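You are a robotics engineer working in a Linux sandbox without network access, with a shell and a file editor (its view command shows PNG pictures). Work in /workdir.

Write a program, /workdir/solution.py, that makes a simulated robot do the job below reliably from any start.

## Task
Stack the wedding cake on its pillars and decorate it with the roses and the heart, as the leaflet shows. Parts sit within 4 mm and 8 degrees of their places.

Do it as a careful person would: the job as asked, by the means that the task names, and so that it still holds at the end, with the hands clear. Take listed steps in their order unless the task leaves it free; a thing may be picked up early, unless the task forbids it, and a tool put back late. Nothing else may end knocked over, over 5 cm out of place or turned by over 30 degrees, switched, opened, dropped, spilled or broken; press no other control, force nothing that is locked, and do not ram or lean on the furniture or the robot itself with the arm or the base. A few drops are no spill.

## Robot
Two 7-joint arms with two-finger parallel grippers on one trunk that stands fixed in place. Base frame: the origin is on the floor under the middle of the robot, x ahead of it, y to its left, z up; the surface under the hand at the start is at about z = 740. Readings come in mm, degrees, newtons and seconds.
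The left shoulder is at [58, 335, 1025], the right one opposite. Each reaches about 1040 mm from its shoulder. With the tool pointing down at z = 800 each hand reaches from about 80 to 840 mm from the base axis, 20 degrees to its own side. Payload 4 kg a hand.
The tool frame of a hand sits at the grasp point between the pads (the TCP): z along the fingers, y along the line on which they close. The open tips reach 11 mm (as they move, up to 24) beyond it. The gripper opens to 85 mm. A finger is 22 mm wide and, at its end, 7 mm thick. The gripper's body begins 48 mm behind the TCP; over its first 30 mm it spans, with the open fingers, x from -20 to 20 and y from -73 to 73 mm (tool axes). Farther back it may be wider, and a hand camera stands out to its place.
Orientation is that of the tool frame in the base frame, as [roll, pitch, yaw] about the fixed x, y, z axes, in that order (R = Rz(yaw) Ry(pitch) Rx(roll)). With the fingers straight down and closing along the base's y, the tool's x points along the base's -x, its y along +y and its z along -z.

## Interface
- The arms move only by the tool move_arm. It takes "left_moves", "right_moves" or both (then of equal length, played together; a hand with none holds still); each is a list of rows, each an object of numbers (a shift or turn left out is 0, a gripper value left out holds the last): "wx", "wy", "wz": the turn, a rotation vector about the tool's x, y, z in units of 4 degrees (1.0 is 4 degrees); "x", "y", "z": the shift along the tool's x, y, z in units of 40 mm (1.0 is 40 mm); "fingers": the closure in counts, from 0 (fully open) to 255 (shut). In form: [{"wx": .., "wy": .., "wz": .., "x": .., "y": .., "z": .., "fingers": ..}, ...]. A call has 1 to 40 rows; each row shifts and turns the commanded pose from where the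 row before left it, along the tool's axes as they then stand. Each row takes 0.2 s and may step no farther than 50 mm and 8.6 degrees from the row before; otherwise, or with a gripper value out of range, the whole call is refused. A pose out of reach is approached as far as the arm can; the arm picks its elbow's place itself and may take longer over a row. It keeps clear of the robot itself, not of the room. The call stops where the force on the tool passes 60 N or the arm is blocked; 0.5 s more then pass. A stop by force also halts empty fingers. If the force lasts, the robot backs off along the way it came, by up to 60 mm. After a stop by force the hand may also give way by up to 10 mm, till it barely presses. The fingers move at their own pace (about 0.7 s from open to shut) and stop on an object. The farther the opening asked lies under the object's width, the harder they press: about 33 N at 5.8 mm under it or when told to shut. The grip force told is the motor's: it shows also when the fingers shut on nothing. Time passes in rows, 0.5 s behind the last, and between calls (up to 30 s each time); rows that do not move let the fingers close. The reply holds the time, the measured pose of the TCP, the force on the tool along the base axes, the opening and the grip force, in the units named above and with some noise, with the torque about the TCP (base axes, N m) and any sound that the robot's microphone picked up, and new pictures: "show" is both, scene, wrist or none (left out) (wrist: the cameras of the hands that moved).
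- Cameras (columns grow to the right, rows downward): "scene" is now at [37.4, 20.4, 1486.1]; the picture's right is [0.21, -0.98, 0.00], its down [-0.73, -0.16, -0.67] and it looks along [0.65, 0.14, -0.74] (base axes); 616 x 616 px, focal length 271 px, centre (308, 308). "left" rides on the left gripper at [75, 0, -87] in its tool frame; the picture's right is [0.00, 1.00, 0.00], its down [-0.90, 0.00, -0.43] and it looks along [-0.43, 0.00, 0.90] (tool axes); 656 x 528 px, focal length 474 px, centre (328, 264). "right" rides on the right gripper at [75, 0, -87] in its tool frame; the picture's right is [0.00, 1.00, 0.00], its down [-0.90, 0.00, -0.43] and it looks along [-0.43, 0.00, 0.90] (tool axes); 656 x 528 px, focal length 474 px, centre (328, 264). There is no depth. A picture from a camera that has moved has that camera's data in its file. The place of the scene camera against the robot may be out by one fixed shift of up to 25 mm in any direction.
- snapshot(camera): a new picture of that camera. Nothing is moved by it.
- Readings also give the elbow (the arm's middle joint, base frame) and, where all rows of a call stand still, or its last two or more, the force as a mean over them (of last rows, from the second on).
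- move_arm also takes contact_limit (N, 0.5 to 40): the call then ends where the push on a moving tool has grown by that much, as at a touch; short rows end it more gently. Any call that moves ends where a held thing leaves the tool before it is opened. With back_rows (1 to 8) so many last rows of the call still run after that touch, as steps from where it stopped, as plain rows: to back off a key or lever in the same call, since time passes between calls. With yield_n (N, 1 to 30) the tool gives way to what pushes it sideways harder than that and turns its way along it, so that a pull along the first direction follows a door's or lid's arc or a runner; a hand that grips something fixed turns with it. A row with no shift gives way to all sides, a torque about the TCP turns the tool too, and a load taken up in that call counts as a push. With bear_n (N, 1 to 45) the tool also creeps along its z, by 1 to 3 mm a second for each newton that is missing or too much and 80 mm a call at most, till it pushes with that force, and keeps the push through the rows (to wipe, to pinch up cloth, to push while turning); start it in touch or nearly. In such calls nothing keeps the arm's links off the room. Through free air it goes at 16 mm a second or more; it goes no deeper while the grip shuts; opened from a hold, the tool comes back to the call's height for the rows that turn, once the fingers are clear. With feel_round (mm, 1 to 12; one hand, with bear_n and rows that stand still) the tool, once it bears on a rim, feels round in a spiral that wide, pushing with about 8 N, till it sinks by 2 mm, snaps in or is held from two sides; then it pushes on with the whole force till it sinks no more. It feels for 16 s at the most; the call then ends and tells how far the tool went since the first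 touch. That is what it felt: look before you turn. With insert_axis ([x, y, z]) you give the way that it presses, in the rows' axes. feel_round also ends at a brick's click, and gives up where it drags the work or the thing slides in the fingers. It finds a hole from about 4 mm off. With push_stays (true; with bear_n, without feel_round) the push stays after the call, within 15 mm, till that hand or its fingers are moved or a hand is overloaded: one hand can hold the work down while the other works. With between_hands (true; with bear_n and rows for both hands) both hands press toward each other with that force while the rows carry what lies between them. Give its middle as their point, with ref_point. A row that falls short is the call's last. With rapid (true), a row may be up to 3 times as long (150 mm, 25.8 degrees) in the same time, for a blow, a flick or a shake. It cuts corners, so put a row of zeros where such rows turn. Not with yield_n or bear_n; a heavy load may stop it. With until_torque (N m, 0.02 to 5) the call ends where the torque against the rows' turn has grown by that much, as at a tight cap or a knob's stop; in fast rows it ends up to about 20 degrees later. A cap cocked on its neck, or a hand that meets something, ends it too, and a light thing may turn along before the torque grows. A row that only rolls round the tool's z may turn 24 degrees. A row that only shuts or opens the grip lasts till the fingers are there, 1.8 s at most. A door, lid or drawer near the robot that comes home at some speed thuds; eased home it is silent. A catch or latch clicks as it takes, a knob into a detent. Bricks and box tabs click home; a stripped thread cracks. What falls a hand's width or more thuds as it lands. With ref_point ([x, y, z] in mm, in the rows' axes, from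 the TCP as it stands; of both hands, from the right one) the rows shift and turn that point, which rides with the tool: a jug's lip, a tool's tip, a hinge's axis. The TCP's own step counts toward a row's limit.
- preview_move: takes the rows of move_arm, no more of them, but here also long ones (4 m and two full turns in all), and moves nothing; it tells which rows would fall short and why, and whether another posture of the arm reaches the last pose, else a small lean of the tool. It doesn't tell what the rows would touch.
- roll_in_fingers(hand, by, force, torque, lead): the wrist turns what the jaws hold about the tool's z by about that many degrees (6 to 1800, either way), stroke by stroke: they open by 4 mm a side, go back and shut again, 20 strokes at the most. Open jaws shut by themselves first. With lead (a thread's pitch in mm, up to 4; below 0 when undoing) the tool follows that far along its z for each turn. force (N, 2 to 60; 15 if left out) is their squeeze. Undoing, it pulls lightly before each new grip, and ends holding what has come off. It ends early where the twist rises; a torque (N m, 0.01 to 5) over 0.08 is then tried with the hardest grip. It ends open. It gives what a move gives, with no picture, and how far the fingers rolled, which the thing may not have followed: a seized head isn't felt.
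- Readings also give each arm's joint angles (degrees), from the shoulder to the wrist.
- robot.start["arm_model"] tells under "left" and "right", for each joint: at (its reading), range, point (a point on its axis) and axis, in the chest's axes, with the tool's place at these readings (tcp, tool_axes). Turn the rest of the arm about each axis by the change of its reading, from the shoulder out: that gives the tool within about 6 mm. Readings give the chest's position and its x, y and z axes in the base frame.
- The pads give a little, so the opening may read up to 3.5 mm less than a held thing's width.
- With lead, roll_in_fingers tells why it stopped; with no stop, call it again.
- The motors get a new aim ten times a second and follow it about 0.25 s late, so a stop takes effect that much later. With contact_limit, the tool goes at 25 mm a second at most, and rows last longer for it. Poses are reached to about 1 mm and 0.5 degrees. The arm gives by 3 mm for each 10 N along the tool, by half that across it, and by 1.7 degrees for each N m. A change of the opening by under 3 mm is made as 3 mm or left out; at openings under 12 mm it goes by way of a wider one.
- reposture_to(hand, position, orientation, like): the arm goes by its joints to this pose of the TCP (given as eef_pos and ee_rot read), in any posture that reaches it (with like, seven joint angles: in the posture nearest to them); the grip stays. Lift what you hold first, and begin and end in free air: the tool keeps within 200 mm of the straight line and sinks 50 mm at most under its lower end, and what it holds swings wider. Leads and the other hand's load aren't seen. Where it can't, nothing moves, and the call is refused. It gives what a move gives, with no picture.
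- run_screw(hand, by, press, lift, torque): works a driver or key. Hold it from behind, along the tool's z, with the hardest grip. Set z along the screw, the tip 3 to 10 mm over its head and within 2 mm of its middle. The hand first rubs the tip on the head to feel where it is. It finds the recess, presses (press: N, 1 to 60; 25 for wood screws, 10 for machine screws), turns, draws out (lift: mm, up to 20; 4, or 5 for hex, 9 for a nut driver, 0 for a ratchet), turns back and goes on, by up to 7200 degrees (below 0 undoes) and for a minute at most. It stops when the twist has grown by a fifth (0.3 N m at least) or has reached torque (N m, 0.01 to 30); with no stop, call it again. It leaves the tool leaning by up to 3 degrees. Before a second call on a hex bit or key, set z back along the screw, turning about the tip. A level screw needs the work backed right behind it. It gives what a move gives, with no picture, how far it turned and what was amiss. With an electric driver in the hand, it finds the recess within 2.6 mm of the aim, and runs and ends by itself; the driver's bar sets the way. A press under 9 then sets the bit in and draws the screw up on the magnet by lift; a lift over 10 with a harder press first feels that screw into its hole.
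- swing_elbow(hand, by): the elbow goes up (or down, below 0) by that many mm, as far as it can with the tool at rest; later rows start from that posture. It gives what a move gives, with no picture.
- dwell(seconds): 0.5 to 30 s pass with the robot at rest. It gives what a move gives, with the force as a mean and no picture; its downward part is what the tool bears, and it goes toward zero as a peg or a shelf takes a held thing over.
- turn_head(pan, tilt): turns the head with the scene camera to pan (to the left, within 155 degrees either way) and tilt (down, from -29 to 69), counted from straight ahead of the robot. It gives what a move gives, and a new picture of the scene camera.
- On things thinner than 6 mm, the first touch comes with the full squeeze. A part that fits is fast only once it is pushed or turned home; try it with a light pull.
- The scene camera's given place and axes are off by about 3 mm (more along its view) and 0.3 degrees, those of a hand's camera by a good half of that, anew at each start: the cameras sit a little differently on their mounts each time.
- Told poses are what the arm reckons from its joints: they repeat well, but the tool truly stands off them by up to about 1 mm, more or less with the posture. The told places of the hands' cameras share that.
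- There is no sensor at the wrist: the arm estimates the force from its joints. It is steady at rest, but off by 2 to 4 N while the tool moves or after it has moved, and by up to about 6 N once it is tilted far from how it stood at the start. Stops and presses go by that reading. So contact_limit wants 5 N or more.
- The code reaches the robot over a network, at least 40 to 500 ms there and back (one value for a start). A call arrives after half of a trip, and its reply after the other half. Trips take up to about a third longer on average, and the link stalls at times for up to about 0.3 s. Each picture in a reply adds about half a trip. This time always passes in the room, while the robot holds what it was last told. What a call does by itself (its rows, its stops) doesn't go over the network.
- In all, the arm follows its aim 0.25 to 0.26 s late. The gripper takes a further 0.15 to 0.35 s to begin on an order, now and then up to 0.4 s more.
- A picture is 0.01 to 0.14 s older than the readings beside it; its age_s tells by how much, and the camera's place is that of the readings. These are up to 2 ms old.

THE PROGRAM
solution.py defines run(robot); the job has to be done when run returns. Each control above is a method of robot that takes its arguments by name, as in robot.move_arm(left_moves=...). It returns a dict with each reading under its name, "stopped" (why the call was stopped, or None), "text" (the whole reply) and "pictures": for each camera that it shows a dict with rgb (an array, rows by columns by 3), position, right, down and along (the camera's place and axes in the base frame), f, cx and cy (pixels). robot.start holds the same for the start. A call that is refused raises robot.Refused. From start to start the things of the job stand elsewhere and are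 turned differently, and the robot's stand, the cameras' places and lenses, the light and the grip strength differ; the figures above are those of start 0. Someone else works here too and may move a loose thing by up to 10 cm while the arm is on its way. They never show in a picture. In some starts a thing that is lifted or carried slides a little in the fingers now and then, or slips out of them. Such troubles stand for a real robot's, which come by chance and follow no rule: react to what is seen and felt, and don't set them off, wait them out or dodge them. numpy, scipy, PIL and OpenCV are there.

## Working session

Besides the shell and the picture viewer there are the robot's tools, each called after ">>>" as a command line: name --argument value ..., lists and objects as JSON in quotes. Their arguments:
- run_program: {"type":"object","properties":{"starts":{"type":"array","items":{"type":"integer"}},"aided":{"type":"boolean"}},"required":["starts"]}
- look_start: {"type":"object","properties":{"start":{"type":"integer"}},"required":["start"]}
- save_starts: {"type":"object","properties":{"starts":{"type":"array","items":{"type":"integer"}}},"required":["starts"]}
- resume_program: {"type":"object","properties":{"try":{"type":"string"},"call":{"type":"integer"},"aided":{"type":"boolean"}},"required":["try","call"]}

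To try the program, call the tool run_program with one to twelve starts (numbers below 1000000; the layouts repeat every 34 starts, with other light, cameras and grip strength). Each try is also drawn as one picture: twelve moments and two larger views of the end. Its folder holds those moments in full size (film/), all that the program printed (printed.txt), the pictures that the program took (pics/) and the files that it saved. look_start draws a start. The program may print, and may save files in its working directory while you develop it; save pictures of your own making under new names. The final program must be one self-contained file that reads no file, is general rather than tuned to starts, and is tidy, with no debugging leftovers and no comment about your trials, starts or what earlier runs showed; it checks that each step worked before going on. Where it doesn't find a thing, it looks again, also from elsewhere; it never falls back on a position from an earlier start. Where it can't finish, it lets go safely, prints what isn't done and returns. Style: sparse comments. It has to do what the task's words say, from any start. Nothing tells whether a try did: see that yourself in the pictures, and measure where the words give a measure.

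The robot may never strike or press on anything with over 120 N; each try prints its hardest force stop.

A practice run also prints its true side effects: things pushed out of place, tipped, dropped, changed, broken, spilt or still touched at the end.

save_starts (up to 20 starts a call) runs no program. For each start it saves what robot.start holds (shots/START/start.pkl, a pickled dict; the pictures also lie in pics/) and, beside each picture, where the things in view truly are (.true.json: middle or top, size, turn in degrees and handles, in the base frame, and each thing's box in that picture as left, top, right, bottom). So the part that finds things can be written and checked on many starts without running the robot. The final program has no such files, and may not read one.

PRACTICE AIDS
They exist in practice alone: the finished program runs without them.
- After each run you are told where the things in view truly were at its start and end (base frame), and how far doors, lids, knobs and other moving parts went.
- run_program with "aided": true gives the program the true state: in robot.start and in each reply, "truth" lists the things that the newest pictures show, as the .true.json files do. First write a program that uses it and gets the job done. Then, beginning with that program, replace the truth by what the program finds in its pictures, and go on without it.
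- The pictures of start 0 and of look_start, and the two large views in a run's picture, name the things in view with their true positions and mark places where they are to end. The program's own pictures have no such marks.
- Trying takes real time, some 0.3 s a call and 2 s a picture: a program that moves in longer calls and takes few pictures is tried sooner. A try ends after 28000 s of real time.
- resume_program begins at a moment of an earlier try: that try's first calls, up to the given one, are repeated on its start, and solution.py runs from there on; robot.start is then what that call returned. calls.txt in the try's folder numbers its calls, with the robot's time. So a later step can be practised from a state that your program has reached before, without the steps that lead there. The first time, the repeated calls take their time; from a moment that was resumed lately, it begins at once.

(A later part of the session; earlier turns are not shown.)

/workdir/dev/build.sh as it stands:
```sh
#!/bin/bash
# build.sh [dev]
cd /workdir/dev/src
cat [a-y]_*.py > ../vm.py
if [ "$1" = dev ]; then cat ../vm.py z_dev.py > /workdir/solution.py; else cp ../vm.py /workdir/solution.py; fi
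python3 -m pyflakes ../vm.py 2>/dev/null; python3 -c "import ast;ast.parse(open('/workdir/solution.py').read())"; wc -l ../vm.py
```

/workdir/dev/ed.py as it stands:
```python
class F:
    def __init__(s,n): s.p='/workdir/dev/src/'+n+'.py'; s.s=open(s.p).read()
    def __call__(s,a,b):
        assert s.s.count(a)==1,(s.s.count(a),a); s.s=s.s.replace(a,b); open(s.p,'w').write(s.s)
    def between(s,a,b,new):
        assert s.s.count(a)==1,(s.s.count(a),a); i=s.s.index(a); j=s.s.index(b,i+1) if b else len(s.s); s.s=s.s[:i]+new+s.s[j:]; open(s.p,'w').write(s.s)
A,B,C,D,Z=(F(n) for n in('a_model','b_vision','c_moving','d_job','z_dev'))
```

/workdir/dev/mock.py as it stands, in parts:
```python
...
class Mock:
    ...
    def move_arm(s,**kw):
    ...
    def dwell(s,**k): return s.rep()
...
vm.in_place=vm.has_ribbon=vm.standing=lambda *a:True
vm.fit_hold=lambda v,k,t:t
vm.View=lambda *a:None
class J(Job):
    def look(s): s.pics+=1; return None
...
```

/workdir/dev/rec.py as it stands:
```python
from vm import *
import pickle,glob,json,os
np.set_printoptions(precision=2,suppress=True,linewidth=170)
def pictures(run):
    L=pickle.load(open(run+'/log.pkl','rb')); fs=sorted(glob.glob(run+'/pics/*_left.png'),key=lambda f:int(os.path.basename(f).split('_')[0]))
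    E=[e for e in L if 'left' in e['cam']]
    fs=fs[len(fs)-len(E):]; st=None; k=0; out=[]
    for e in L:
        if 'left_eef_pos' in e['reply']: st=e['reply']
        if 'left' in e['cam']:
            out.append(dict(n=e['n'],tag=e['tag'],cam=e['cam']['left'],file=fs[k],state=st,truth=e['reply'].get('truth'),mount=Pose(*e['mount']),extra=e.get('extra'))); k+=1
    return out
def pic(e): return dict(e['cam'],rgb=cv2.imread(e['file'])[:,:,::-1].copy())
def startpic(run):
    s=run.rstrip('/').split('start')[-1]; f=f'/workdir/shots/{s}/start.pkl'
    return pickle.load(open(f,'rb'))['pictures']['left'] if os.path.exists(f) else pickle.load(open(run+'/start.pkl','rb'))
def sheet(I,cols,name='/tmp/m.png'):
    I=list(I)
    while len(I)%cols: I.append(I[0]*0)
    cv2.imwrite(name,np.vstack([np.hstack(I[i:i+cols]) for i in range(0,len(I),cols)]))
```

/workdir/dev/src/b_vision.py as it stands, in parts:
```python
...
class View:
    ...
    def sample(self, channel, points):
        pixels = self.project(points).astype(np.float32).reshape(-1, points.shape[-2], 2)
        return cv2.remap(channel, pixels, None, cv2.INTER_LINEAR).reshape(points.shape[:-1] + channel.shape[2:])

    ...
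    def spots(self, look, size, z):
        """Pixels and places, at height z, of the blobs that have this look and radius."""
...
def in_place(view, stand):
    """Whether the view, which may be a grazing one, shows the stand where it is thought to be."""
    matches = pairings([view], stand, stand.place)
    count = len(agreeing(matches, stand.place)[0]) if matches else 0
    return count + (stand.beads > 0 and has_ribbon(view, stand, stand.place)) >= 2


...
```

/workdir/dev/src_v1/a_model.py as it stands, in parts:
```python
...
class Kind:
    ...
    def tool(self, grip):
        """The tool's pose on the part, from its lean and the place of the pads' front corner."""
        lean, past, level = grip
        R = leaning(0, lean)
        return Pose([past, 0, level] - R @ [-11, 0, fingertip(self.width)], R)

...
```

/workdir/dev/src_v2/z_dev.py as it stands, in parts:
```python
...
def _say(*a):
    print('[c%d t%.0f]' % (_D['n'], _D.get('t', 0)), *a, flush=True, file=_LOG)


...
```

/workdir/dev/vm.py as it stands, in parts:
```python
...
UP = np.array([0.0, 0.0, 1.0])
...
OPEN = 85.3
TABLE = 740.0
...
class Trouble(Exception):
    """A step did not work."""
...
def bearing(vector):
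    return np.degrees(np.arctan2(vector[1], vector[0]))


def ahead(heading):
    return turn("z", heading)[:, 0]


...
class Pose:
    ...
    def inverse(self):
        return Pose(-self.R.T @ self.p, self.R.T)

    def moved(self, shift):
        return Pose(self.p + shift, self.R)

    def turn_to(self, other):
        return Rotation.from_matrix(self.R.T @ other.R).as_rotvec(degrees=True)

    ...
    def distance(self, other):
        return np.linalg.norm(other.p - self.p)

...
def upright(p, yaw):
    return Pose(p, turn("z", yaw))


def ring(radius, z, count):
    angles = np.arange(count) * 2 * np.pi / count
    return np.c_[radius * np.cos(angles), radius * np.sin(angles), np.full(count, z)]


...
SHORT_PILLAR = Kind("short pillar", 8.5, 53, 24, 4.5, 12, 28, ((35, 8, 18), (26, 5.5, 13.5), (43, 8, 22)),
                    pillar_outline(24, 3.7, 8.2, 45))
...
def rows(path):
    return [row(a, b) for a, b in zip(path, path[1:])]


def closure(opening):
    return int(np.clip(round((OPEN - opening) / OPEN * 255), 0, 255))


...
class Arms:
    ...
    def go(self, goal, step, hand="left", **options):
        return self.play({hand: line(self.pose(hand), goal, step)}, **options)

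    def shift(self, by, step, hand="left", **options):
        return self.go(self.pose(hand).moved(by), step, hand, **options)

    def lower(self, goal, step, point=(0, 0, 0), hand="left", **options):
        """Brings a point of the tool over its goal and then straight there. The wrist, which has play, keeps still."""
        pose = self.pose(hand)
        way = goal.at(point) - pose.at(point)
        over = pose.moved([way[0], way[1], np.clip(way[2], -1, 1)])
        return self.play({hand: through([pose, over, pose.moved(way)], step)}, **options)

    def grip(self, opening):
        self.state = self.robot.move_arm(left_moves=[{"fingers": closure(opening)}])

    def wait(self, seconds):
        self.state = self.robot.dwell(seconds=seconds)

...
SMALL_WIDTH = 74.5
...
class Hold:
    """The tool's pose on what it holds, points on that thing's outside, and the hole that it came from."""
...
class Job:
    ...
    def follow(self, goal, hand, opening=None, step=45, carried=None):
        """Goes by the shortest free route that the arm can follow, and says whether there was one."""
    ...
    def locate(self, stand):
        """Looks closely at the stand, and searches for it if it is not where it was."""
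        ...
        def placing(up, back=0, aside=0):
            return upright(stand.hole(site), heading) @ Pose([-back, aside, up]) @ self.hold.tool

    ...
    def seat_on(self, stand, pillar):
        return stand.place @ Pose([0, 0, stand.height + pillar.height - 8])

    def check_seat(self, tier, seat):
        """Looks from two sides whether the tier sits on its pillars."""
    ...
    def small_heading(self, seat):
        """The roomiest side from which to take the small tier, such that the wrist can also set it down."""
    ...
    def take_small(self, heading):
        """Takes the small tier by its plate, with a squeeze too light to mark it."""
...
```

```bash
cd /workdir/dev; python3 - <<'E'
from ed import *
B('''def pairings(views''','''def ribbon_shift(view, stand, place):
    """How much higher than expected the top of the tier's ribbon shows."""
    heights, toward = np.arange(10, 45, 0.25), bearing(view.eye.p - place.p)
    points = np.array([place.p + ahead(toward + a) * stand.radius + heights[:, None] * UP for a in range(-20, 21, 5)])
    red = np.median(view.sample(view.red, points), axis=0)
    return heights[red > max(0.12, red.max() / 2)].max(initial=0) - 29.2


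def pairings(views''')
B('''def standing(view''','''def hole_shows(view, stand, site):
    hole = stand.hole(site)
    return any(np.linalg.norm(point - hole) < 2.5 for _, point in view.spots("dark", site.kind.hole, hole[2]))


def standing(view''')
C.between('    def play(self','    def go(self','''    def send(self, paths, opening, options):
        moves = {f"{hand}_moves": rows(path) + [{}] * 3 for hand, path in paths.items()}
        first = next(iter(moves.values()))
        if opening is not None:
            first[0]["fingers"] = closure(opening)
        for k in range(0, len(first), 40):
            self.state = self.robot.move_arm(**{name: part[k:k + 40] for name, part in moves.items()}, **options)
            if self.state["stopped"]:
                break
        return self.state["stopped"]

    def play(self, paths, opening=None, **options):
        """A light grip may be told as lost while it holds; the move goes on unless the fingers have shut further."""
        for _ in range(8):
            hand, path = next(iter(paths.items()))
            width = self.width(hand)
            stopped = self.send(paths, opening, options)
            if "left the tool" not in (stopped or "") or self.width(hand) < width - 3:
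                break
            pose = self.pose(hand)
            nearest = np.argmin([pose.distance(other) + np.linalg.norm(pose.turn_to(other)) for other in path])
            paths = {hand: [pose, *path[nearest:]]}
        return stopped

''')
C('''    def wait(self, seconds):
        self.state = self.robot.dwell(seconds=seconds)
''','''    def wait(self, seconds):
        self.state = self.robot.dwell(seconds=seconds)

    def squeeze(self):
        return np.mean([self.robot.dwell(seconds=0.5)["left_gripper_force"] for _ in range(3)])
''')
D('SMALL_WIDTH = 74.5','SMALL_WIDTH = 70')
D('''            if arms.pose().p[2] - placing(0).p[2] < kind.spike - 10:
                break
            arms.shift(20 * UP, 8)
''','''            height = arms.pose().p[2] - placing(0).p[2]
            if height < kind.spike - 10 and not hole_shows(self.look(), stand, site):
                break
            arms.shift((kind.spike + 20 - height) * UP, 8)
''')
D.between('''            if arms.width() < SMALL_WIDTH + 2:''','''    # The end''','''            if arms.width() < SMALL_WIDTH + 2.5:
                break
            arms.grip(OPEN)
        slipped = 1.2 * np.clip(ribbon_shift(self.look(), tier, tier.place), -4, 4)
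        place = upright(tier.place.p + slipped * ahead(heading), tier.place.yaw)
        self.hold = Hold(place.inverse() @ arms.pose(), np.vstack([ring(41, 0, 16), ring(41, 14, 16)]))
        arms.shift(24 * UP, 4)

    def small_sits_well(self):
        return abs(ribbon_shift(self.look(), self.small, self.arms.pose() @ self.hold.tool.inverse())) < 4.5

    def carry_small(self, place):
        return self.follow((place @ self.hold.tool).moved(30 * UP), "left", step=15, carried=self.small)

    def set_small_down(self, place):
        arms, pose = self.arms, place @ self.hold.tool
        arms.lower(pose.moved(12 * UP), 5)
        arms.lower(pose.moved(0.5 * UP), 2)
        arms.grip(OPEN)
        self.hold = None
        arms.shift(45 * ahead(pose.yaw), 8)

    def stack_small(self):
        tier = self.small
        for stand in (self.middle, tier) if tier.level == TABLE and not self.hold else ():
            self.locate(stand)
        seat = self.seat_on(self.middle, SHORT_PILLAR)
        if not self.hold:
            self.take_small(self.small_heading(seat))
        if (self.small_sits_well() and self.carry_small(seat)
                and self.small_sits_well() and in_place(self.look(), self.middle)):
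            self.set_small_down(seat)
        elif self.small_sits_well() or self.arms.squeeze() > 0.9:
            if self.carry_small(tier.place):
                self.set_small_down(tier.place)
            raise Trouble("the small tier was not carried to its place")
        self.hold, tier.place = None, seat
        self.check_seat(tier, seat)

''')
Z('''def run(robot):''','''_ribbon_shift = ribbon_shift


def ribbon_shift(*a):
    r = _ribbon_shift(*a)
    _say('   ribbon %.1f' % r)
    return r


_hole_shows = hole_shows


def hole_shows(*a):
    r = _hole_shows(*a)
    if r: _say('HOLE SHOWS')
    return r


def run(robot):''')
E
sed -i 's/^vm.fit_hold=/vm.hole_shows=vm.ribbon_shift=lambda *a:0\nvm.fit_hold=/' mock.py; ./build.sh dev; python3 mock.py 3 7
```

```text
1239 ../vm.py
3 ok calls 360 rows 2253 pics 146 cpu 6 | push [516. 426.]->[371. 389.]; carry b105 sw-20 z887 
7 ok calls 360 rows 2231 pics 146 cpu 6 | push [568. 445.]->[440. 341.]; carry b75 sw22 z887 
```

>>> run_program --starts '[43,44,45,46,47,48,49,50]' --aided true

```text
start 43: the program ran to its end; ended at 911 s after 533 calls; force stops 0; side effects: none; picture: runs/028_start43/film.png
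truly, at the start (base frame, mm): bottom cake tier middle [652.0, 185.0, 781.0], turned -79.0 degrees; middle cake tier middle [589.0, 445.0, 773.0], turned -86.0 degrees; small cake tier middle [738.0, 374.0, 769.0], turned -93.0 degrees; long pillar middle [713.0, -11.0, 802.0], turned -92.0 degrees; short pillar middle [661.0, -10.0, 796.0], turned -92.0 degrees; sugar rose middle [557.0, -7.0, 781.0], turned -92.0 degrees; long pillar middle [712.0, -61.0, 802.0], turned -92.0 degrees; short pillar middle [660.0, -60.0, 796.0], turned -92.0 degrees; sugar rose middle [556.0, -57.0, 781.0], turned -92.0 degrees; long pillar middle [711.0, -111.0, 802.0], turned -92.0 degrees; short pillar middle [659.0, -110.0, 796.0], turned -92.0 degrees; sugar rose middle [555.0, -107.0, 781.0], turned -92.0 degrees; long pillar middle [709.0, -161.0, 802.0], turned -92.0 degrees; short pillar middle [657.0, -160.0, 796.0], turned -92.0 degrees; sugar rose middle [553.0, -157.0, 781.0], turned -92.0 degrees; large sugar rose middle [609.0, -33.0, 783.0], turned -92.0 degrees
truly, at the end (base frame, mm): bottom cake tier middle [652.0, 185.0, 781.0], turned -79.0 degrees; middle cake tier middle [652.0, 186.0, 920.0], turned -79.0 degrees; small cake tier middle [652.0, 186.0, 1027.0], turned -80.0 degrees; sugar rose middle [665.0, 117.0, 821.0], turned -66.0 degrees; long pillar middle [623.0, 143.0, 842.0], turned -80.0 degrees; short pillar middle [628.0, 202.0, 967.0], turned -116.0 degrees; sugar rose middle [639.0, 254.0, 821.0], turned -50.0 degrees; long pillar middle [610.0, 214.0, 842.0], turned -89.0 degrees; short pillar middle [635.0, 162.0, 967.0], turned -84.0 degrees; sugar rose middle [584.0, 172.0, 821.0], turned -63.0 degrees; large sugar rose middle [652.0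, 185.0, 823.0], turned -80.0 degrees; heart topper middle [653.0, 185.0, 1071.0], turned -79.0 degrees; gingerbread fence middle [585.0, 659.0, 774.0], turned -90.0 degrees; striped candy stick middle [535.0, 695.0, 770.0], turned -90.0 degrees; lower tree half middle [630.0, 653.0, 781.0], turned -90.0 degrees; spacer ring middle [580.0, -465.0, 745.0], turned -90.0 degrees
Trying again: the middle tier is not where it was.
insert small tier 0,0

start 44: the program ran to its end; ended at 685 s after 513 calls; force stops 0; side effects: none; picture: runs/028_start44/film.png
truly, at the start (base frame, mm): bottom cake tier middle [643.0, 183.0, 781.0], turned -85.0 degrees; middle cake tier middle [576.0, 422.0, 773.0], turned -98.0 degrees; small cake tier middle [719.0, 443.0, 769.0], turned -88.0 degrees; long pillar middle [660.0, -2.0, 802.0], turned -70.0 degrees; short pillar middle [611.0, -20.0, 796.0], turned -70.0 degrees; sugar rose middle [513.0, -57.0, 781.0], turned -70.0 degrees; long pillar middle [677.0, -49.0, 802.0], turned -70.0 degrees; short pillar middle [628.0, -67.0, 796.0], turned -70.0 degrees; sugar rose middle [531.0, -104.0, 781.0], turned -70.0 degrees; long pillar middle [695.0, -96.0, 802.0], turned -70.0 degrees; short pillar middle [646.0, -114.0, 796.0], turned -70.0 degrees; sugar rose middle [548.0, -150.0, 781.0], turned -70.0 degrees; long pillar middle [712.0, -143.0, 802.0], turned -70.0 degrees; short pillar middle [663.0, -161.0, 796.0], turned -70.0 degrees; sugar rose middle [566.0, -197.0, 781.0], turned -70.0 degrees; large sugar rose middle [571.0, -62.0, 783.0], turned -70.0 degrees
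truly, at the end (base frame, mm): bottom cake tier middle [643.0, 183.0, 781.0], turned -85.0 degrees; middle cake tier middle [644.0, 184.0, 920.0], turned -85.0 degrees; small cake tier middle [644.0, 184.0, 1027.0], turned -86.0 degrees; sugar rose middle [649.0, 113.0, 821.0], turned -48.0 degrees; long pillar middle [610.0, 143.0, 842.0], turned -83.0 degrees; short pillar middle [621.0, 203.0, 967.0], turned -109.0 degrees; sugar rose middle [637.0, 252.0, 821.0], turned -33.0 degrees; long pillar middle [603.0, 215.0, 842.0], turned -66.0 degrees; short pillar middle [625.0, 161.0, 967.0], turned -84.0 degrees; sugar rose middle [573.0, 176.0, 821.0], turned -53.0 degrees; heart topper middle [643.0, 184.0, 1071.0], turned -85.0 degrees; gingerbread fence middle [585.0, 659.0, 774.0], turned -90.0 degrees; striped candy stick middle [535.0, 695.0, 770.0], turned -90.0 degrees; lower tree half middle [630.0, 653.0, 781.0], turned -90.0 degrees; spacer ring middle [580.0, -465.0, 745.0], turned -90.0 degrees; ribbed ring middle [580.0, -375.0, 747.0], turned -90.0 degrees
insert small tier 0,0

start 45: the program ran to its end; ended at 689 s after 513 calls; force stops 0; side effects: none; picture: runs/028_start45/film.png
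truly, at the start (base frame, mm): bottom cake tier middle [603.0, 185.0, 781.0], turned -77.0 degrees; middle cake tier middle [541.0, 444.0, 773.0], turned -94.0 degrees; small cake tier middle [737.0, 420.0, 769.0], turned -88.0 degrees; long pillar middle [747.0, -50.0, 802.0], turned -103.0 degrees; short pillar middle [696.0, -38.0, 796.0], turned -103.0 degrees; sugar rose middle [595.0, -16.0, 781.0], turned -103.0 degrees; long pillar middle [736.0, -99.0, 802.0], turned -103.0 degrees; short pillar middle [685.0, -87.0, 796.0], turned -103.0 degrees; sugar rose middle [584.0, -65.0, 781.0], turned -103.0 degrees; long pillar middle [725.0, -147.0, 802.0], turned -103.0 degrees; short pillar middle [674.0, -136.0, 796.0], turned -103.0 degrees; sugar rose middle [573.0, -113.0, 781.0], turned -103.0 degrees; long pillar middle [714.0, -196.0, 802.0], turned -103.0 degrees; short pillar middle [663.0, -185.0, 796.0], turned -103.0 degrees; sugar rose middle [562.0, -162.0, 781.0], turned -103.0 degrees; large sugar rose middle [640.0, -52.0, 783.0], turned -103.0 degrees
truly, at the end (base frame, mm): bottom cake tier middle [603.0, 185.0, 781.0], turned -77.0 degrees; middle cake tier middle [603.0, 186.0, 920.0], turned -77.0 degrees; small cake tier middle [604.0, 187.0, 1027.0], turned -78.0 degrees; sugar rose middle [618.0, 117.0, 821.0], turned -83.0 degrees; long pillar middle [575.0, 142.0, 842.0], turned -86.0 degrees; short pillar middle [578.0, 201.0, 967.0], turned -110.0 degrees; sugar rose middle [587.0, 253.0, 821.0], turned -65.0 degrees; long pillar middle [560.0, 212.0, 842.0], turned -94.0 degrees; short pillar middle [588.0, 162.0, 967.0], turned -86.0 degrees; sugar rose middle [534.0, 169.0, 821.0], turned -78.0 degrees; heart topper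 middle [604.0, 186.0, 1071.0], turned -78.0 degrees; gingerbread fence middle [585.0, 659.0, 774.0], turned -90.0 degrees; striped candy stick middle [535.0, 695.0, 770.0], turned -90.0 degrees; lower tree half middle [630.0, 653.0, 781.0], turned -90.0 degrees; spacer ring middle [580.0, -465.0, 745.0], turned -90.0 degrees; ribbed ring middle [580.0, -375.0, 747.0], turned -90.0 degrees
insert small tier 0,0

start 46: the program ran to its end; ended at 913 s after 513 calls; force stops 0; side effects: none; picture: runs/028_start46/film.png
truly, at the start (base frame, mm): bottom cake tier middle [653.0, 181.0, 781.0], turned -85.0 degrees; middle cake tier middle [521.0, 420.0, 773.0], turned -100.0 degrees; small cake tier middle [693.0, 363.0, 769.0], turned -96.0 degrees; long pillar middle [659.0, -59.0, 802.0], turned -114.0 degrees; short pillar middle [612.0, -38.0, 796.0], turned -114.0 degrees; sugar rose middle [517.0, 4.0, 781.0], turned -114.0 degrees; long pillar middle [639.0, -105.0, 802.0], turned -114.0 degrees; short pillar middle [591.0, -84.0, 796.0], turned -114.0 degrees; sugar rose middle [496.0, -41.0, 781.0], turned -114.0 degrees; long pillar middle [619.0, -151.0, 802.0], turned -114.0 degrees; short pillar middle [571.0, -129.0, 796.0], turned -114.0 degrees; sugar rose middle [476.0, -87.0, 781.0], turned -114.0 degrees; long pillar middle [598.0, -196.0, 802.0], turned -114.0 degrees; short pillar middle [551.0, -175.0, 796.0], turned -114.0 degrees; sugar rose middle [456.0, -133.0, 781.0], turned -114.0 degrees; large sugar rose middle [554.0, -40.0, 783.0], turned -114.0 degrees
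truly, at the end (base frame, mm): bottom cake tier middle [653.0, 181.0, 781.0], turned -85.0 degrees; middle cake tier middle [653.0, 182.0, 920.0], turned -86.0 degrees; small cake tier middle [653.0, 181.0, 1027.0], turned -86.0 degrees; sugar rose middle [583.0, 175.0, 821.0], turned -95.0 degrees; sugar rose middle [647.0, 250.0, 821.0], turned -124.0 degrees; long pillar middle [620.0, 141.0, 842.0], turned -91.0 degrees; short pillar middle [631.0, 200.0, 967.0], turned -115.0 degrees; sugar rose middle [659.0, 110.0, 821.0], turned -139.0 degrees; long pillar middle [614.0, 214.0, 842.0], turned -88.0 degrees; short pillar middle [633.0, 159.0, 967.0], turned -84.0 degrees; heart topper middle [653.0, 181.0, 1071.0], turned -86.0 degrees; gingerbread fence middle [585.0, 659.0, 774.0], turned -90.0 degrees; striped candy stick middle [535.0, 695.0, 770.0], turned -90.0 degrees; lower tree half middle [630.0, 653.0, 781.0], turned -90.0 degrees; spacer ring middle [580.0, -465.0, 745.0], turned -90.0 degrees; ribbed ring middle [580.0, -375.0, 747.0], turned -90.0 degrees
insert small tier 0,0

start 47: the program ran to its end; ended at 686 s after 511 calls; force stops 0; side effects: none; picture: runs/028_start47/film.png
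truly, at the start (base frame, mm): bottom cake tier middle [587.0, 195.0, 781.0], turned -95.0 degrees; middle cake tier middle [540.0, 442.0, 773.0], turned -77.0 degrees; small cake tier middle [708.0, 384.0, 769.0], turned -105.0 degrees; long pillar middle [648.0, -13.0, 802.0], turned -71.0 degrees; short pillar middle [599.0, -30.0, 796.0], turned -71.0 degrees; sugar rose middle [501.0, -65.0, 781.0], turned -71.0 degrees; long pillar middle [665.0, -60.0, 802.0], turned -71.0 degrees; short pillar middle [616.0, -77.0, 796.0], turned -71.0 degrees; sugar rose middle [518.0, -112.0, 781.0], turned -71.0 degrees; long pillar middle [682.0, -107.0, 802.0], turned -71.0 degrees; short pillar middle [633.0, -125.0, 796.0], turned -71.0 degrees; sugar rose middle [534.0, -159.0, 781.0], turned -71.0 degrees; long pillar middle [698.0, -154.0, 802.0], turned -71.0 degrees; short pillar middle [649.0, -172.0, 796.0], turned -71.0 degrees; sugar rose middle [551.0, -206.0, 781.0], turned -71.0 degrees; large sugar rose middle [559.0, -71.0, 783.0], turned -71.0 degrees
truly, at the end (base frame, mm): bottom cake tier middle [587.0, 195.0, 781.0], turned -95.0 degrees; middle cake tier middle [588.0, 196.0, 920.0], turned -95.0 degrees; small cake tier middle [590.0, 196.0, 1027.0], turned -96.0 degrees; short pillar middle [607.0, 174.0, 967.0], turned -55.0 degrees; sugar rose middle [581.0, 125.0, 821.0], turned -49.0 degrees; long pillar middle [548.0, 163.0, 842.0], turned -94.0 degrees; short pillar middle [570.0, 218.0, 967.0], turned -119.0 degrees; long pillar middle [554.0, 235.0, 842.0], turned -70.0 degrees; short pillar middle [566.0, 177.0, 967.0], turned -83.0 degrees; sugar rose middle [518.0, 201.0, 821.0], turned -52.0 degrees; heart topper middle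 [590.0, 196.0, 1071.0], turned -96.0 degrees; gingerbread fence middle [585.0, 659.0, 774.0], turned -90.0 degrees; lower tree half middle [630.0, 653.0, 781.0], turned -90.0 degrees; spacer ring middle [580.0, -465.0, 745.0], turned -90.0 degrees; ribbed ring middle [580.0, -375.0, 747.0], turned -90.0 degrees; pointed tree half middle [675.0, 653.0, 790.0], turned -90.0 degrees
insert small tier 0,0

start 48: the program ran to its end; ended at 707 s after 513 calls; force stops 0; side effects: none; picture: runs/028_start48/film.png
truly, at the start (base frame, mm): bottom cake tier middle [664.0, 181.0, 781.0], turned -91.0 degrees; middle cake tier middle [585.0, 425.0, 773.0], turned -74.0 degrees; small cake tier middle [740.0, 399.0, 769.0], turned -83.0 degrees; long pillar middle [714.0, -46.0, 802.0], turned -97.0 degrees; short pillar middle [663.0, -40.0, 796.0], turned -97.0 degrees; sugar rose middle [560.0, -27.0, 781.0], turned -97.0 degrees; long pillar middle [708.0, -96.0, 802.0], turned -97.0 degrees; short pillar middle [657.0, -89.0, 796.0], turned -97.0 degrees; sugar rose middle [554.0, -77.0, 781.0], turned -97.0 degrees; long pillar middle [702.0, -145.0, 802.0], turned -97.0 degrees; short pillar middle [651.0, -139.0, 796.0], turned -97.0 degrees; sugar rose middle [548.0, -127.0, 781.0], turned -97.0 degrees; long pillar middle [696.0, -195.0, 802.0], turned -97.0 degrees; short pillar middle [645.0, -189.0, 796.0], turned -97.0 degrees; sugar rose middle [542.0, -176.0, 781.0], turned -97.0 degrees; large sugar rose middle [608.0, -58.0, 783.0], turned -97.0 degrees
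truly, at the end (base frame, mm): bottom cake tier middle [664.0, 181.0, 781.0], turned -91.0 degrees; middle cake tier middle [663.0, 180.0, 920.0], turned -91.0 degrees; small cake tier middle [663.0, 180.0, 1027.0], turned -92.0 degrees; sugar rose middle [662.0, 110.0, 821.0], turned -71.0 degrees; long pillar middle [627.0, 145.0, 842.0], turned -96.0 degrees; short pillar middle [643.0, 201.0, 967.0], turned -115.0 degrees; sugar rose middle [665.0, 250.0, 821.0], turned -54.0 degrees; long pillar middle [629.0, 217.0, 842.0], turned -84.0 degrees; short pillar middle [642.0, 160.0, 967.0], turned -85.0 degrees; sugar rose middle [593.0, 181.0, 821.0], turned -52.0 degrees; heart topper middle [662.0, 180.0, 1071.0], turned -92.0 degrees; gingerbread fence middle [585.0, 659.0, 774.0], turned -90.0 degrees; striped candy stick middle [535.0, 695.0, 770.0], turned -90.0 degrees; lower tree half middle [630.0, 653.0, 781.0], turned -90.0 degrees; spacer ring middle [580.0, -465.0, 745.0], turned -90.0 degrees; ribbed ring middle [580.0, -375.0, 747.0], turned -90.0 degrees
insert small tier 0,0

start 49: the program ran to its end; ended at 670 s after 513 calls; force stops 0; side effects: none; picture: runs/028_start49/film.png
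truly, at the start (base frame, mm): bottom cake tier middle [678.0, 189.0, 781.0], turned -86.0 degrees; middle cake tier middle [526.0, 445.0, 773.0], turned -88.0 degrees; small cake tier middle [662.0, 452.0, 769.0], turned -100.0 degrees; long pillar middle [608.0, -30.0, 802.0], turned -101.0 degrees; short pillar middle [557.0, -20.0, 796.0], turned -101.0 degrees; sugar rose middle [454.0, 0.0, 781.0], turned -101.0 degrees; long pillar middle [598.0, -79.0, 802.0], turned -101.0 degrees; short pillar middle [547.0, -69.0, 796.0], turned -101.0 degrees; sugar rose middle [445.0, -50.0, 781.0], turned -101.0 degrees; long pillar middle [589.0, -128.0, 802.0], turned -101.0 degrees; short pillar middle [538.0, -118.0, 796.0], turned -101.0 degrees; sugar rose middle [436.0, -99.0, 781.0], turned -101.0 degrees; long pillar middle [579.0, -177.0, 802.0], turned -101.0 degrees; short pillar middle [528.0, -167.0, 796.0], turned -101.0 degrees; sugar rose middle [426.0, -148.0, 781.0], turned -101.0 degrees; large sugar rose middle [501.0, -35.0, 783.0], turned -101.0 degrees
truly, at the end (base frame, mm): bottom cake tier middle [678.0, 189.0, 781.0], turned -86.0 degrees; middle cake tier middle [678.0, 188.0, 920.0], turned -85.0 degrees; small cake tier middle [678.0, 188.0, 1027.0], turned -87.0 degrees; sugar rose middle [683.0, 119.0, 821.0], turned -69.0 degrees; long pillar middle [644.0, 150.0, 842.0], turned -87.0 degrees; short pillar middle [656.0, 207.0, 967.0], turned -114.0 degrees; sugar rose middle [673.0, 258.0, 821.0], turned -52.0 degrees; long pillar middle [639.0, 222.0, 842.0], turned -79.0 degrees; short pillar middle [658.0, 166.0, 967.0], turned -83.0 degrees; sugar rose middle [609.0, 184.0, 821.0], turned -63.0 degrees; large sugar rose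 middle [678.0, 188.0, 823.0], turned -77.0 degrees; heart topper middle [678.0, 188.0, 1071.0], turned -87.0 degrees; gingerbread fence middle [585.0, 659.0, 774.0], turned -90.0 degrees; striped candy stick middle [535.0, 695.0, 770.0], turned -90.0 degrees; lower tree half middle [630.0, 653.0, 781.0], turned -90.0 degrees; spacer ring middle [580.0, -465.0, 745.0], turned -90.0 degrees
insert small tier 0,0

start 50: the program ran to its end; ended at 897 s after 532 calls; force stops 0; side effects: none; picture: runs/028_start50/film.png
truly, at the start (base frame, mm): bottom cake tier middle [592.0, 196.0, 781.0], turned -93.0 degrees; middle cake tier middle [580.0, 445.0, 773.0], turned -101.0 degrees; small cake tier middle [730.0, 385.0, 769.0], turned -90.0 degrees; long pillar middle [539.0, 21.0, 802.0], turned -70.0 degrees; short pillar middle [490.0, 4.0, 796.0], turned -70.0 degrees; sugar rose middle [392.0, -32.0, 781.0], turned -70.0 degrees; long pillar middle [556.0, -26.0, 802.0], turned -70.0 degrees; short pillar middle [507.0, -43.0, 796.0], turned -70.0 degrees; sugar rose middle [409.0, -79.0, 781.0], turned -70.0 degrees; long pillar middle [573.0, -73.0, 802.0], turned -70.0 degrees; short pillar middle [524.0, -90.0, 796.0], turned -70.0 degrees; sugar rose middle [426.0, -126.0, 781.0], turned -70.0 degrees; long pillar middle [590.0, -120.0, 802.0], turned -70.0 degrees; short pillar middle [541.0, -137.0, 796.0], turned -70.0 degrees; sugar rose middle [443.0, -173.0, 781.0], turned -70.0 degrees; large sugar rose middle [450.0, -38.0, 783.0], turned -70.0 degrees
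truly, at the end (base frame, mm): bottom cake tier middle [592.0, 196.0, 781.0], turned -93.0 degrees; middle cake tier middle [593.0, 194.0, 920.0], turned -93.0 degrees; small cake tier middle [591.0, 194.0, 1027.0], turned -93.0 degrees; sugar rose middle [588.0, 125.0, 821.0], turned -42.0 degrees; long pillar middle [557.0, 233.0, 842.0], turned -91.0 degrees; short pillar middle [572.0, 216.0, 967.0], turned -42.0 degrees; long pillar middle [555.0, 161.0, 842.0], turned -105.0 degrees; short pillar middle [570.0, 174.0, 967.0], turned -84.0 degrees; sugar rose middle [521.0, 199.0, 821.0], turned -52.0 degrees; heart topper middle [591.0, 194.0, 1071.0], turned -93.0 degrees; gingerbread fence middle [585.0, 659.0, 774.0], turned -90.0 degrees; striped candy stick middle [535.0, 695.0, 770.0], turned -90.0 degrees; lower tree half middle [630.0, 653.0, 781.0], turned -90.0 degrees; spacer ring middle [580.0, -465.0, 745.0], turned -90.0 degrees; ribbed ring middle [580.0, -375.0, 747.0], turned -90.0 degrees; pointed tree half middle [675.0, 653.0, 790.0], turned -90.0 degrees
insert small tier 0,0
```

```bash
cd /workdir; python3 dev/summ.py runs/028_start* | grep -v "cpu\|PRINT insert\|tilt 0\.[0-9]$\|hand middle" | cut -c1-170 | awk '/ribbon/{printf " r%s",$NF; next}{print "\n"$0}' | grep .
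```

```text
# runs/028_start43
    | [c3 t7] mount [ 0.7  0.6 -1.4]
  ERR push_middle | [c279 t441]  upd middle tier  [589.2 445.1 740.1] 4.1 err [-53.8 -66.9   0.1] yaw 0.1
   push_middle | [c279 t441] PRINT Trying again: the middle tier is not where it was.
 r2.1
   stack_small | [c486 t823] STOP stopped in row 1 (left hand): the held thing left the tool; the commanded pose is now the measured one F [1.1, -0.4, -2.3] w 70.4
 r-0.2 r-0.2
# runs/028_start44
    | [c3 t7] mount [-0.3  0.   2.6]
 r0.8 r-0.4 r-0.9
# runs/028_start45
    | [c3 t6] mount [ 0.3  0.5 -1. ]
 r0.8 r-0.7 r-0.2
# runs/028_start46
    | [c3 t6] mount [1.1 1.2 3.2]
 r0.3
   stack_small | [c466 t823] STOP stopped in row 8 (left hand): the held thing left the tool; the commanded pose is now the measured one F [0.1, 0.2, -2.6] w 71.1
 r-2.2 r-2.4
# runs/028_start47
    | [c3 t7] mount [ 0.7  0.3 -0.7]
 r2.6
   stack_small | [c462 t615] STOP stopped in row 1 (left hand): the held thing left the tool; the commanded pose is now the measured one F [-1.4, 0.3, -1.0] w 70.3
 r0.3 r-0.4
   take heart | [c493 t658] REFIT heart [-2.2 -0.  -0.3] pitch [-0.   0.2  0. ]
# runs/028_start48
    | [c3 t5] mount [-1.  -0.1  0.5]
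 r1.1 r-0.2 r-0.4
# runs/028_start49
    | [c3 t6] mount [-0.   0.7  4.2]
  SLIDE insert middle tier -21,-21 [-2.5  1.3 23.3] | [c407 t524]    hand short pillar [-0.7  0.4 24.7] tilt 1 yaw -83.0 at [570.0, 175.0, 1045.0] w 11.5 19.7
  SLIDE insert middle tier -21,-21 [-2.5  1.3 23.3] | [c414 t535]    hand short pillar [-1.   0.2 24.2] tilt 0 yaw -83.0 at [660.0, 165.0, 968.0] w 11.5 19.7
   take short pillar | [c431 t555] REFIT short pillar [ 1.6  0.  -1.3] pitch [-0.  -0.7 -0. ]
  SLIDE insert middle tier -21,21 [-7.1  1.2 21.6] | [c434 t559]    hand short pillar [-5.4  0.3 21.9] tilt 1 yaw -113.0 at [566.0, 221.0, 1047.0] w 11.5 20.1
  SLIDE insert middle tier -21,21 [-7.1  1.2 21.6] | [c441 t569]    hand short pillar [-5.4  0.5 22.7] tilt 1 yaw -113.0 at [654.0, 207.0, 968.0] w 11.5 19.8
 r-0.2 r0.3 r0.1
# runs/028_start50
    | [c3 t6] mount [ 1.8 -1.2 -4. ]
   stack_small | [c463 t774] STOP stopped in row 1 (left hand): the held thing left the tool; the commanded pose is now the measured one F [-0.2, -1.4, -0.8] w 70.7
 r3.1 r0.3 r0.3
   take heart | [c483 t809] preview: left hand would fall short: row 1 (row 1: joint 1 at its end (1 is at the shoulder); short by 23.0 mm and 2.0 degrees; another po
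   take heart | [c484 t809] preview: left hand would fall short: row 1, 2 (row 1: joint 1 at its end (1 is at the shoulder); short by 20.0 mm and 2.0 degrees; another
   take heart | [c485 t809] preview: left hand would fall short: row 1, 2 (row 1: joint 1 at its end (1 is at the shoulder); short by 20.0 mm and 2.0 degrees; another
   take heart | [c486 t809] preview: left hand would fall short: row 2 (row 2: joint 1 at its end (1 is at the shoulder); short by 21.0 mm and 2.0 degrees; another po
   take heart | [c487 t809] preview: left hand would fall short: row 2, 3 (row 2: joint 1 at its end (1 is at the shoulder); short by 18.0 mm and 2.0 degrees; another
   take heart | [c488 t809] preview: left hand would fall short: row 1, 2 (row 1: joint 1 at its end (1 is at the shoulder); short by 28.0 mm and 3.0 degrees; another
   insert small tier 0,0 | [c514 t864] STOP stopped in row 4 (left hand): touch F [-1.3, -1.2, 2.0] w 
   insert small tier 0,0 | [c518 t868] REFIT heart [0.  5.9 1. ] pitch [ 4.3 -0.  -3.1]
```

```bash
cd /workdir; sed -n '/== take heart/,$p' runs/028_start50/dev.txt | grep -v preview | cut -c1-170; for s in 43 44 45 46 47 48 49 50; do grep "hand small cake" runs/028_start$s/dev.txt | tail -n 4 | sed 's/.*tier//; s/yaw.* at/at/' | tr '\n' '|' | cut -c1-260; echo; grep "upd middle" runs/028_start$s/dev.txt | tail -n 1 | cut -c1-120; done; cd dev; python3 - <<'E'
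from rec import *
I=[]
for e in pictures('../runs/028_start50'):
    if e['n']>495:
        im=cv2.imread(e['file'])[:450,130:530].copy(); cv2.putText(im,str(e['n']),(5,20),0,.7,(0,0,255),2); I.append(im)
sheet(I,5)
E
```

```text
[c482 t809] == take heart
[c494 t827]  upd rack ddddddddddddd [490.6 -77.2 740. ] 19.8  
[c497 t831]  upd rack ddddddd [491.1 -76.9 739.9] 19.8  
[c504 t844]  upd rack dddddddddd [491.5 -76.8 739.9] 19.7  
[c505 t844] == insert small tier 0,0
[c508 t851]  upd small tier gd [592.  192.7 998.1] -3.3 err [-0.  -1.3  0.1] yaw -0.3 
[c511 t855]  upd small tier gd [591.7 192.8 998.1] -3.4 err [-0.3 -1.2  0.1] yaw -0.4 
[c514 t864] STOP stopped in row 4 (left hand): the force on the tool changed by as much as was asked; the commanded pose now li F [-1.3, -1.2, 2.0] w 41.6
[c518 t868] REFIT heart [0.  5.9 1. ] pitch [ 4.3 -0.  -3.1]
[c518 t868]  upd small tier gd [592.  193.  998.1] -3.5 err [-1.  -1.   0.1] yaw -0.5 
[c521 t873]  upd small tier gd [592.  193.3 998.1] -3.5 err [-1.  -0.7  0.1] yaw -0.5 
[c532 t897] PRINT insert small tier 0,0
[c532 t897] cpu 42.830471942
 [-6.2 -1.  -8.1] tilt 0 at [740.0, 374.0, 769.0] w 70.4 1.8| [-6.9 -1.2 -8.5] tilt 0 at [740.0, 374.0, 793.0] w 70.4 1.3| [-6.8 -0.3 -8.5] tilt 0 at [652.0, 185.0, 1057.0] w 70.4 0.9| [-6.8 -0.3 -8.6] tilt 0 at [652.0, 185.0, 1057.0] w 70.4 0.9|

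[c464 t784]  upd middle tier gg [651.8 186.2 887.1] 10.9 err [-0.2  0.2  0.1] yaw -0.1 
 [-6.5  0.2 -6. ] tilt 0 at [720.0, 443.0, 769.0] w 71.5 3.3| [-6.5  0.2 -6.8] tilt 0 at [719.0, 443.0, 792.0] w 71.3 2.3| [-6.5 -0.1 -6.2] tilt 1 at [645.0, 184.0, 1056.0] w 71.3 2.1| [-6.5 -0.1 -6.2] tilt 1 at [645.0, 184.0, 1056.0] w 71.3 2.1|

[c447 t588]  upd middle tier gg [642.7 183.9 887. ] 5.4 err [-1.3 -0.1  0. ] yaw 0.4 
 [-6.8  0.  -6.4] tilt 0 at [738.0, 420.0, 769.0] w 71.0 3.6| [-6.8 -0.4 -7. ] tilt 0 at [737.0, 420.0, 792.0] w 71.0 2.3| [-6.4 -0.4 -6.3] tilt 0 at [604.0, 188.0, 1057.0] w 71.0 3.1| [-6.4 -0.5 -6.2] tilt 0 at [604.0, 188.0, 1057.0] w 71.0 3.1|

[c447 t593]  upd middle tier gg [602.4 187.1 887. ] 13.0 err [-0.6  0.1  0. ] yaw -0.0 
 [-3.1 -0.  -6.2] tilt 0 at [694.0, 363.0, 769.0] w 71.7 3.6| [-2.4  0.3 -4.7] tilt 1 at [694.0, 363.0, 791.0] w 71.1 2.0| [-2.6  0.2 -4.6] tilt 1 at [652.0, 181.0, 1056.0] w 71.1 2.3| [-2.7  0.2 -4.7] tilt 1 at [652.0, 181.0, 1056.0] w 71.1 2.3|

[c447 t787]  upd middle tier gg [653.7 181.2 887.1] 4.5 err [ 0.7 -0.8  0.1] yaw 0.5 
 [-5.9  0.5 -9.5] tilt 0 at [710.0, 384.0, 771.0] w 70.3 2.0| [-5.3 -0.3 -9.9] tilt 0 at [709.0, 383.0, 795.0] w 70.3 1.8| [-5.7 -0.3 -9.6] tilt 0 at [588.0, 196.0, 1058.0] w 70.3 1.7| [-5.7 -0.3 -9.6] tilt 0 at [588.0, 196.0, 1058.0] w 70.3 1.7|

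[c443 t589]  upd middle tier gg [589.  195.8 887.2] -4.9 err [ 1.  -0.2  0.2] yaw 0.1 
 [-6.1  0.4 -7. ] tilt 0 at [740.0, 400.0, 769.0] w 70.5 3.1| [-6.7 -0.2 -7.3] tilt 0 at [740.0, 399.0, 793.0] w 70.5 2.6| [-7.  -0.1 -7.6] tilt 0 at [664.0, 181.0, 1058.0] w 70.5 3.3| [-7.  -0.1 -7.6] tilt 0 at [664.0, 181.0, 1058.0] w 70.5 3.3|

[c447 t608]  upd middle tier gg [662.5 179.5 887.1] -1.2 err [-0.5 -0.5  0.1] yaw -0.2 
 [-3.6  0.1 -8.1] tilt 0 at [662.0, 451.0, 769.0] w 70.4 3.2| [-4.2  0.8 -8.2] tilt 0 at [663.0, 452.0, 793.0] w 70.4 2.9| [-4.3  0.4 -8.6] tilt 0 at [678.0, 187.0, 1057.0] w 70.4 2.8| [-4.3  0.5 -8.6] tilt 0 at [678.0, 187.0, 1057.0] w 70.4 2.8|

[c447 t575]  upd middle tier gg [678.5 187.1 887. ] 4.3 err [ 0.5 -0.9  0. ] yaw -0.7 
 [ -8.1   0.8 -10. ] tilt 0 at [732.0, 385.0, 771.0] w 70.7 1.7| [-8.4  0.7 -9. ] tilt 0 at [732.0, 385.0, 794.0] w 70.7 1.4| [-8.2  0.2 -9.5] tilt 0 at [592.0, 193.0, 1058.0] w 70.7 2.4| [-8.2  0.2 -9.5] tilt 0 at [592.0, 193.0, 1058.0] w 70.7 2.4|

[c447 t745]  upd middle tier gg [592.3 193.3 887.1] -3.2 err [-0.7 -0.7  0.1] yaw -0.2 
```

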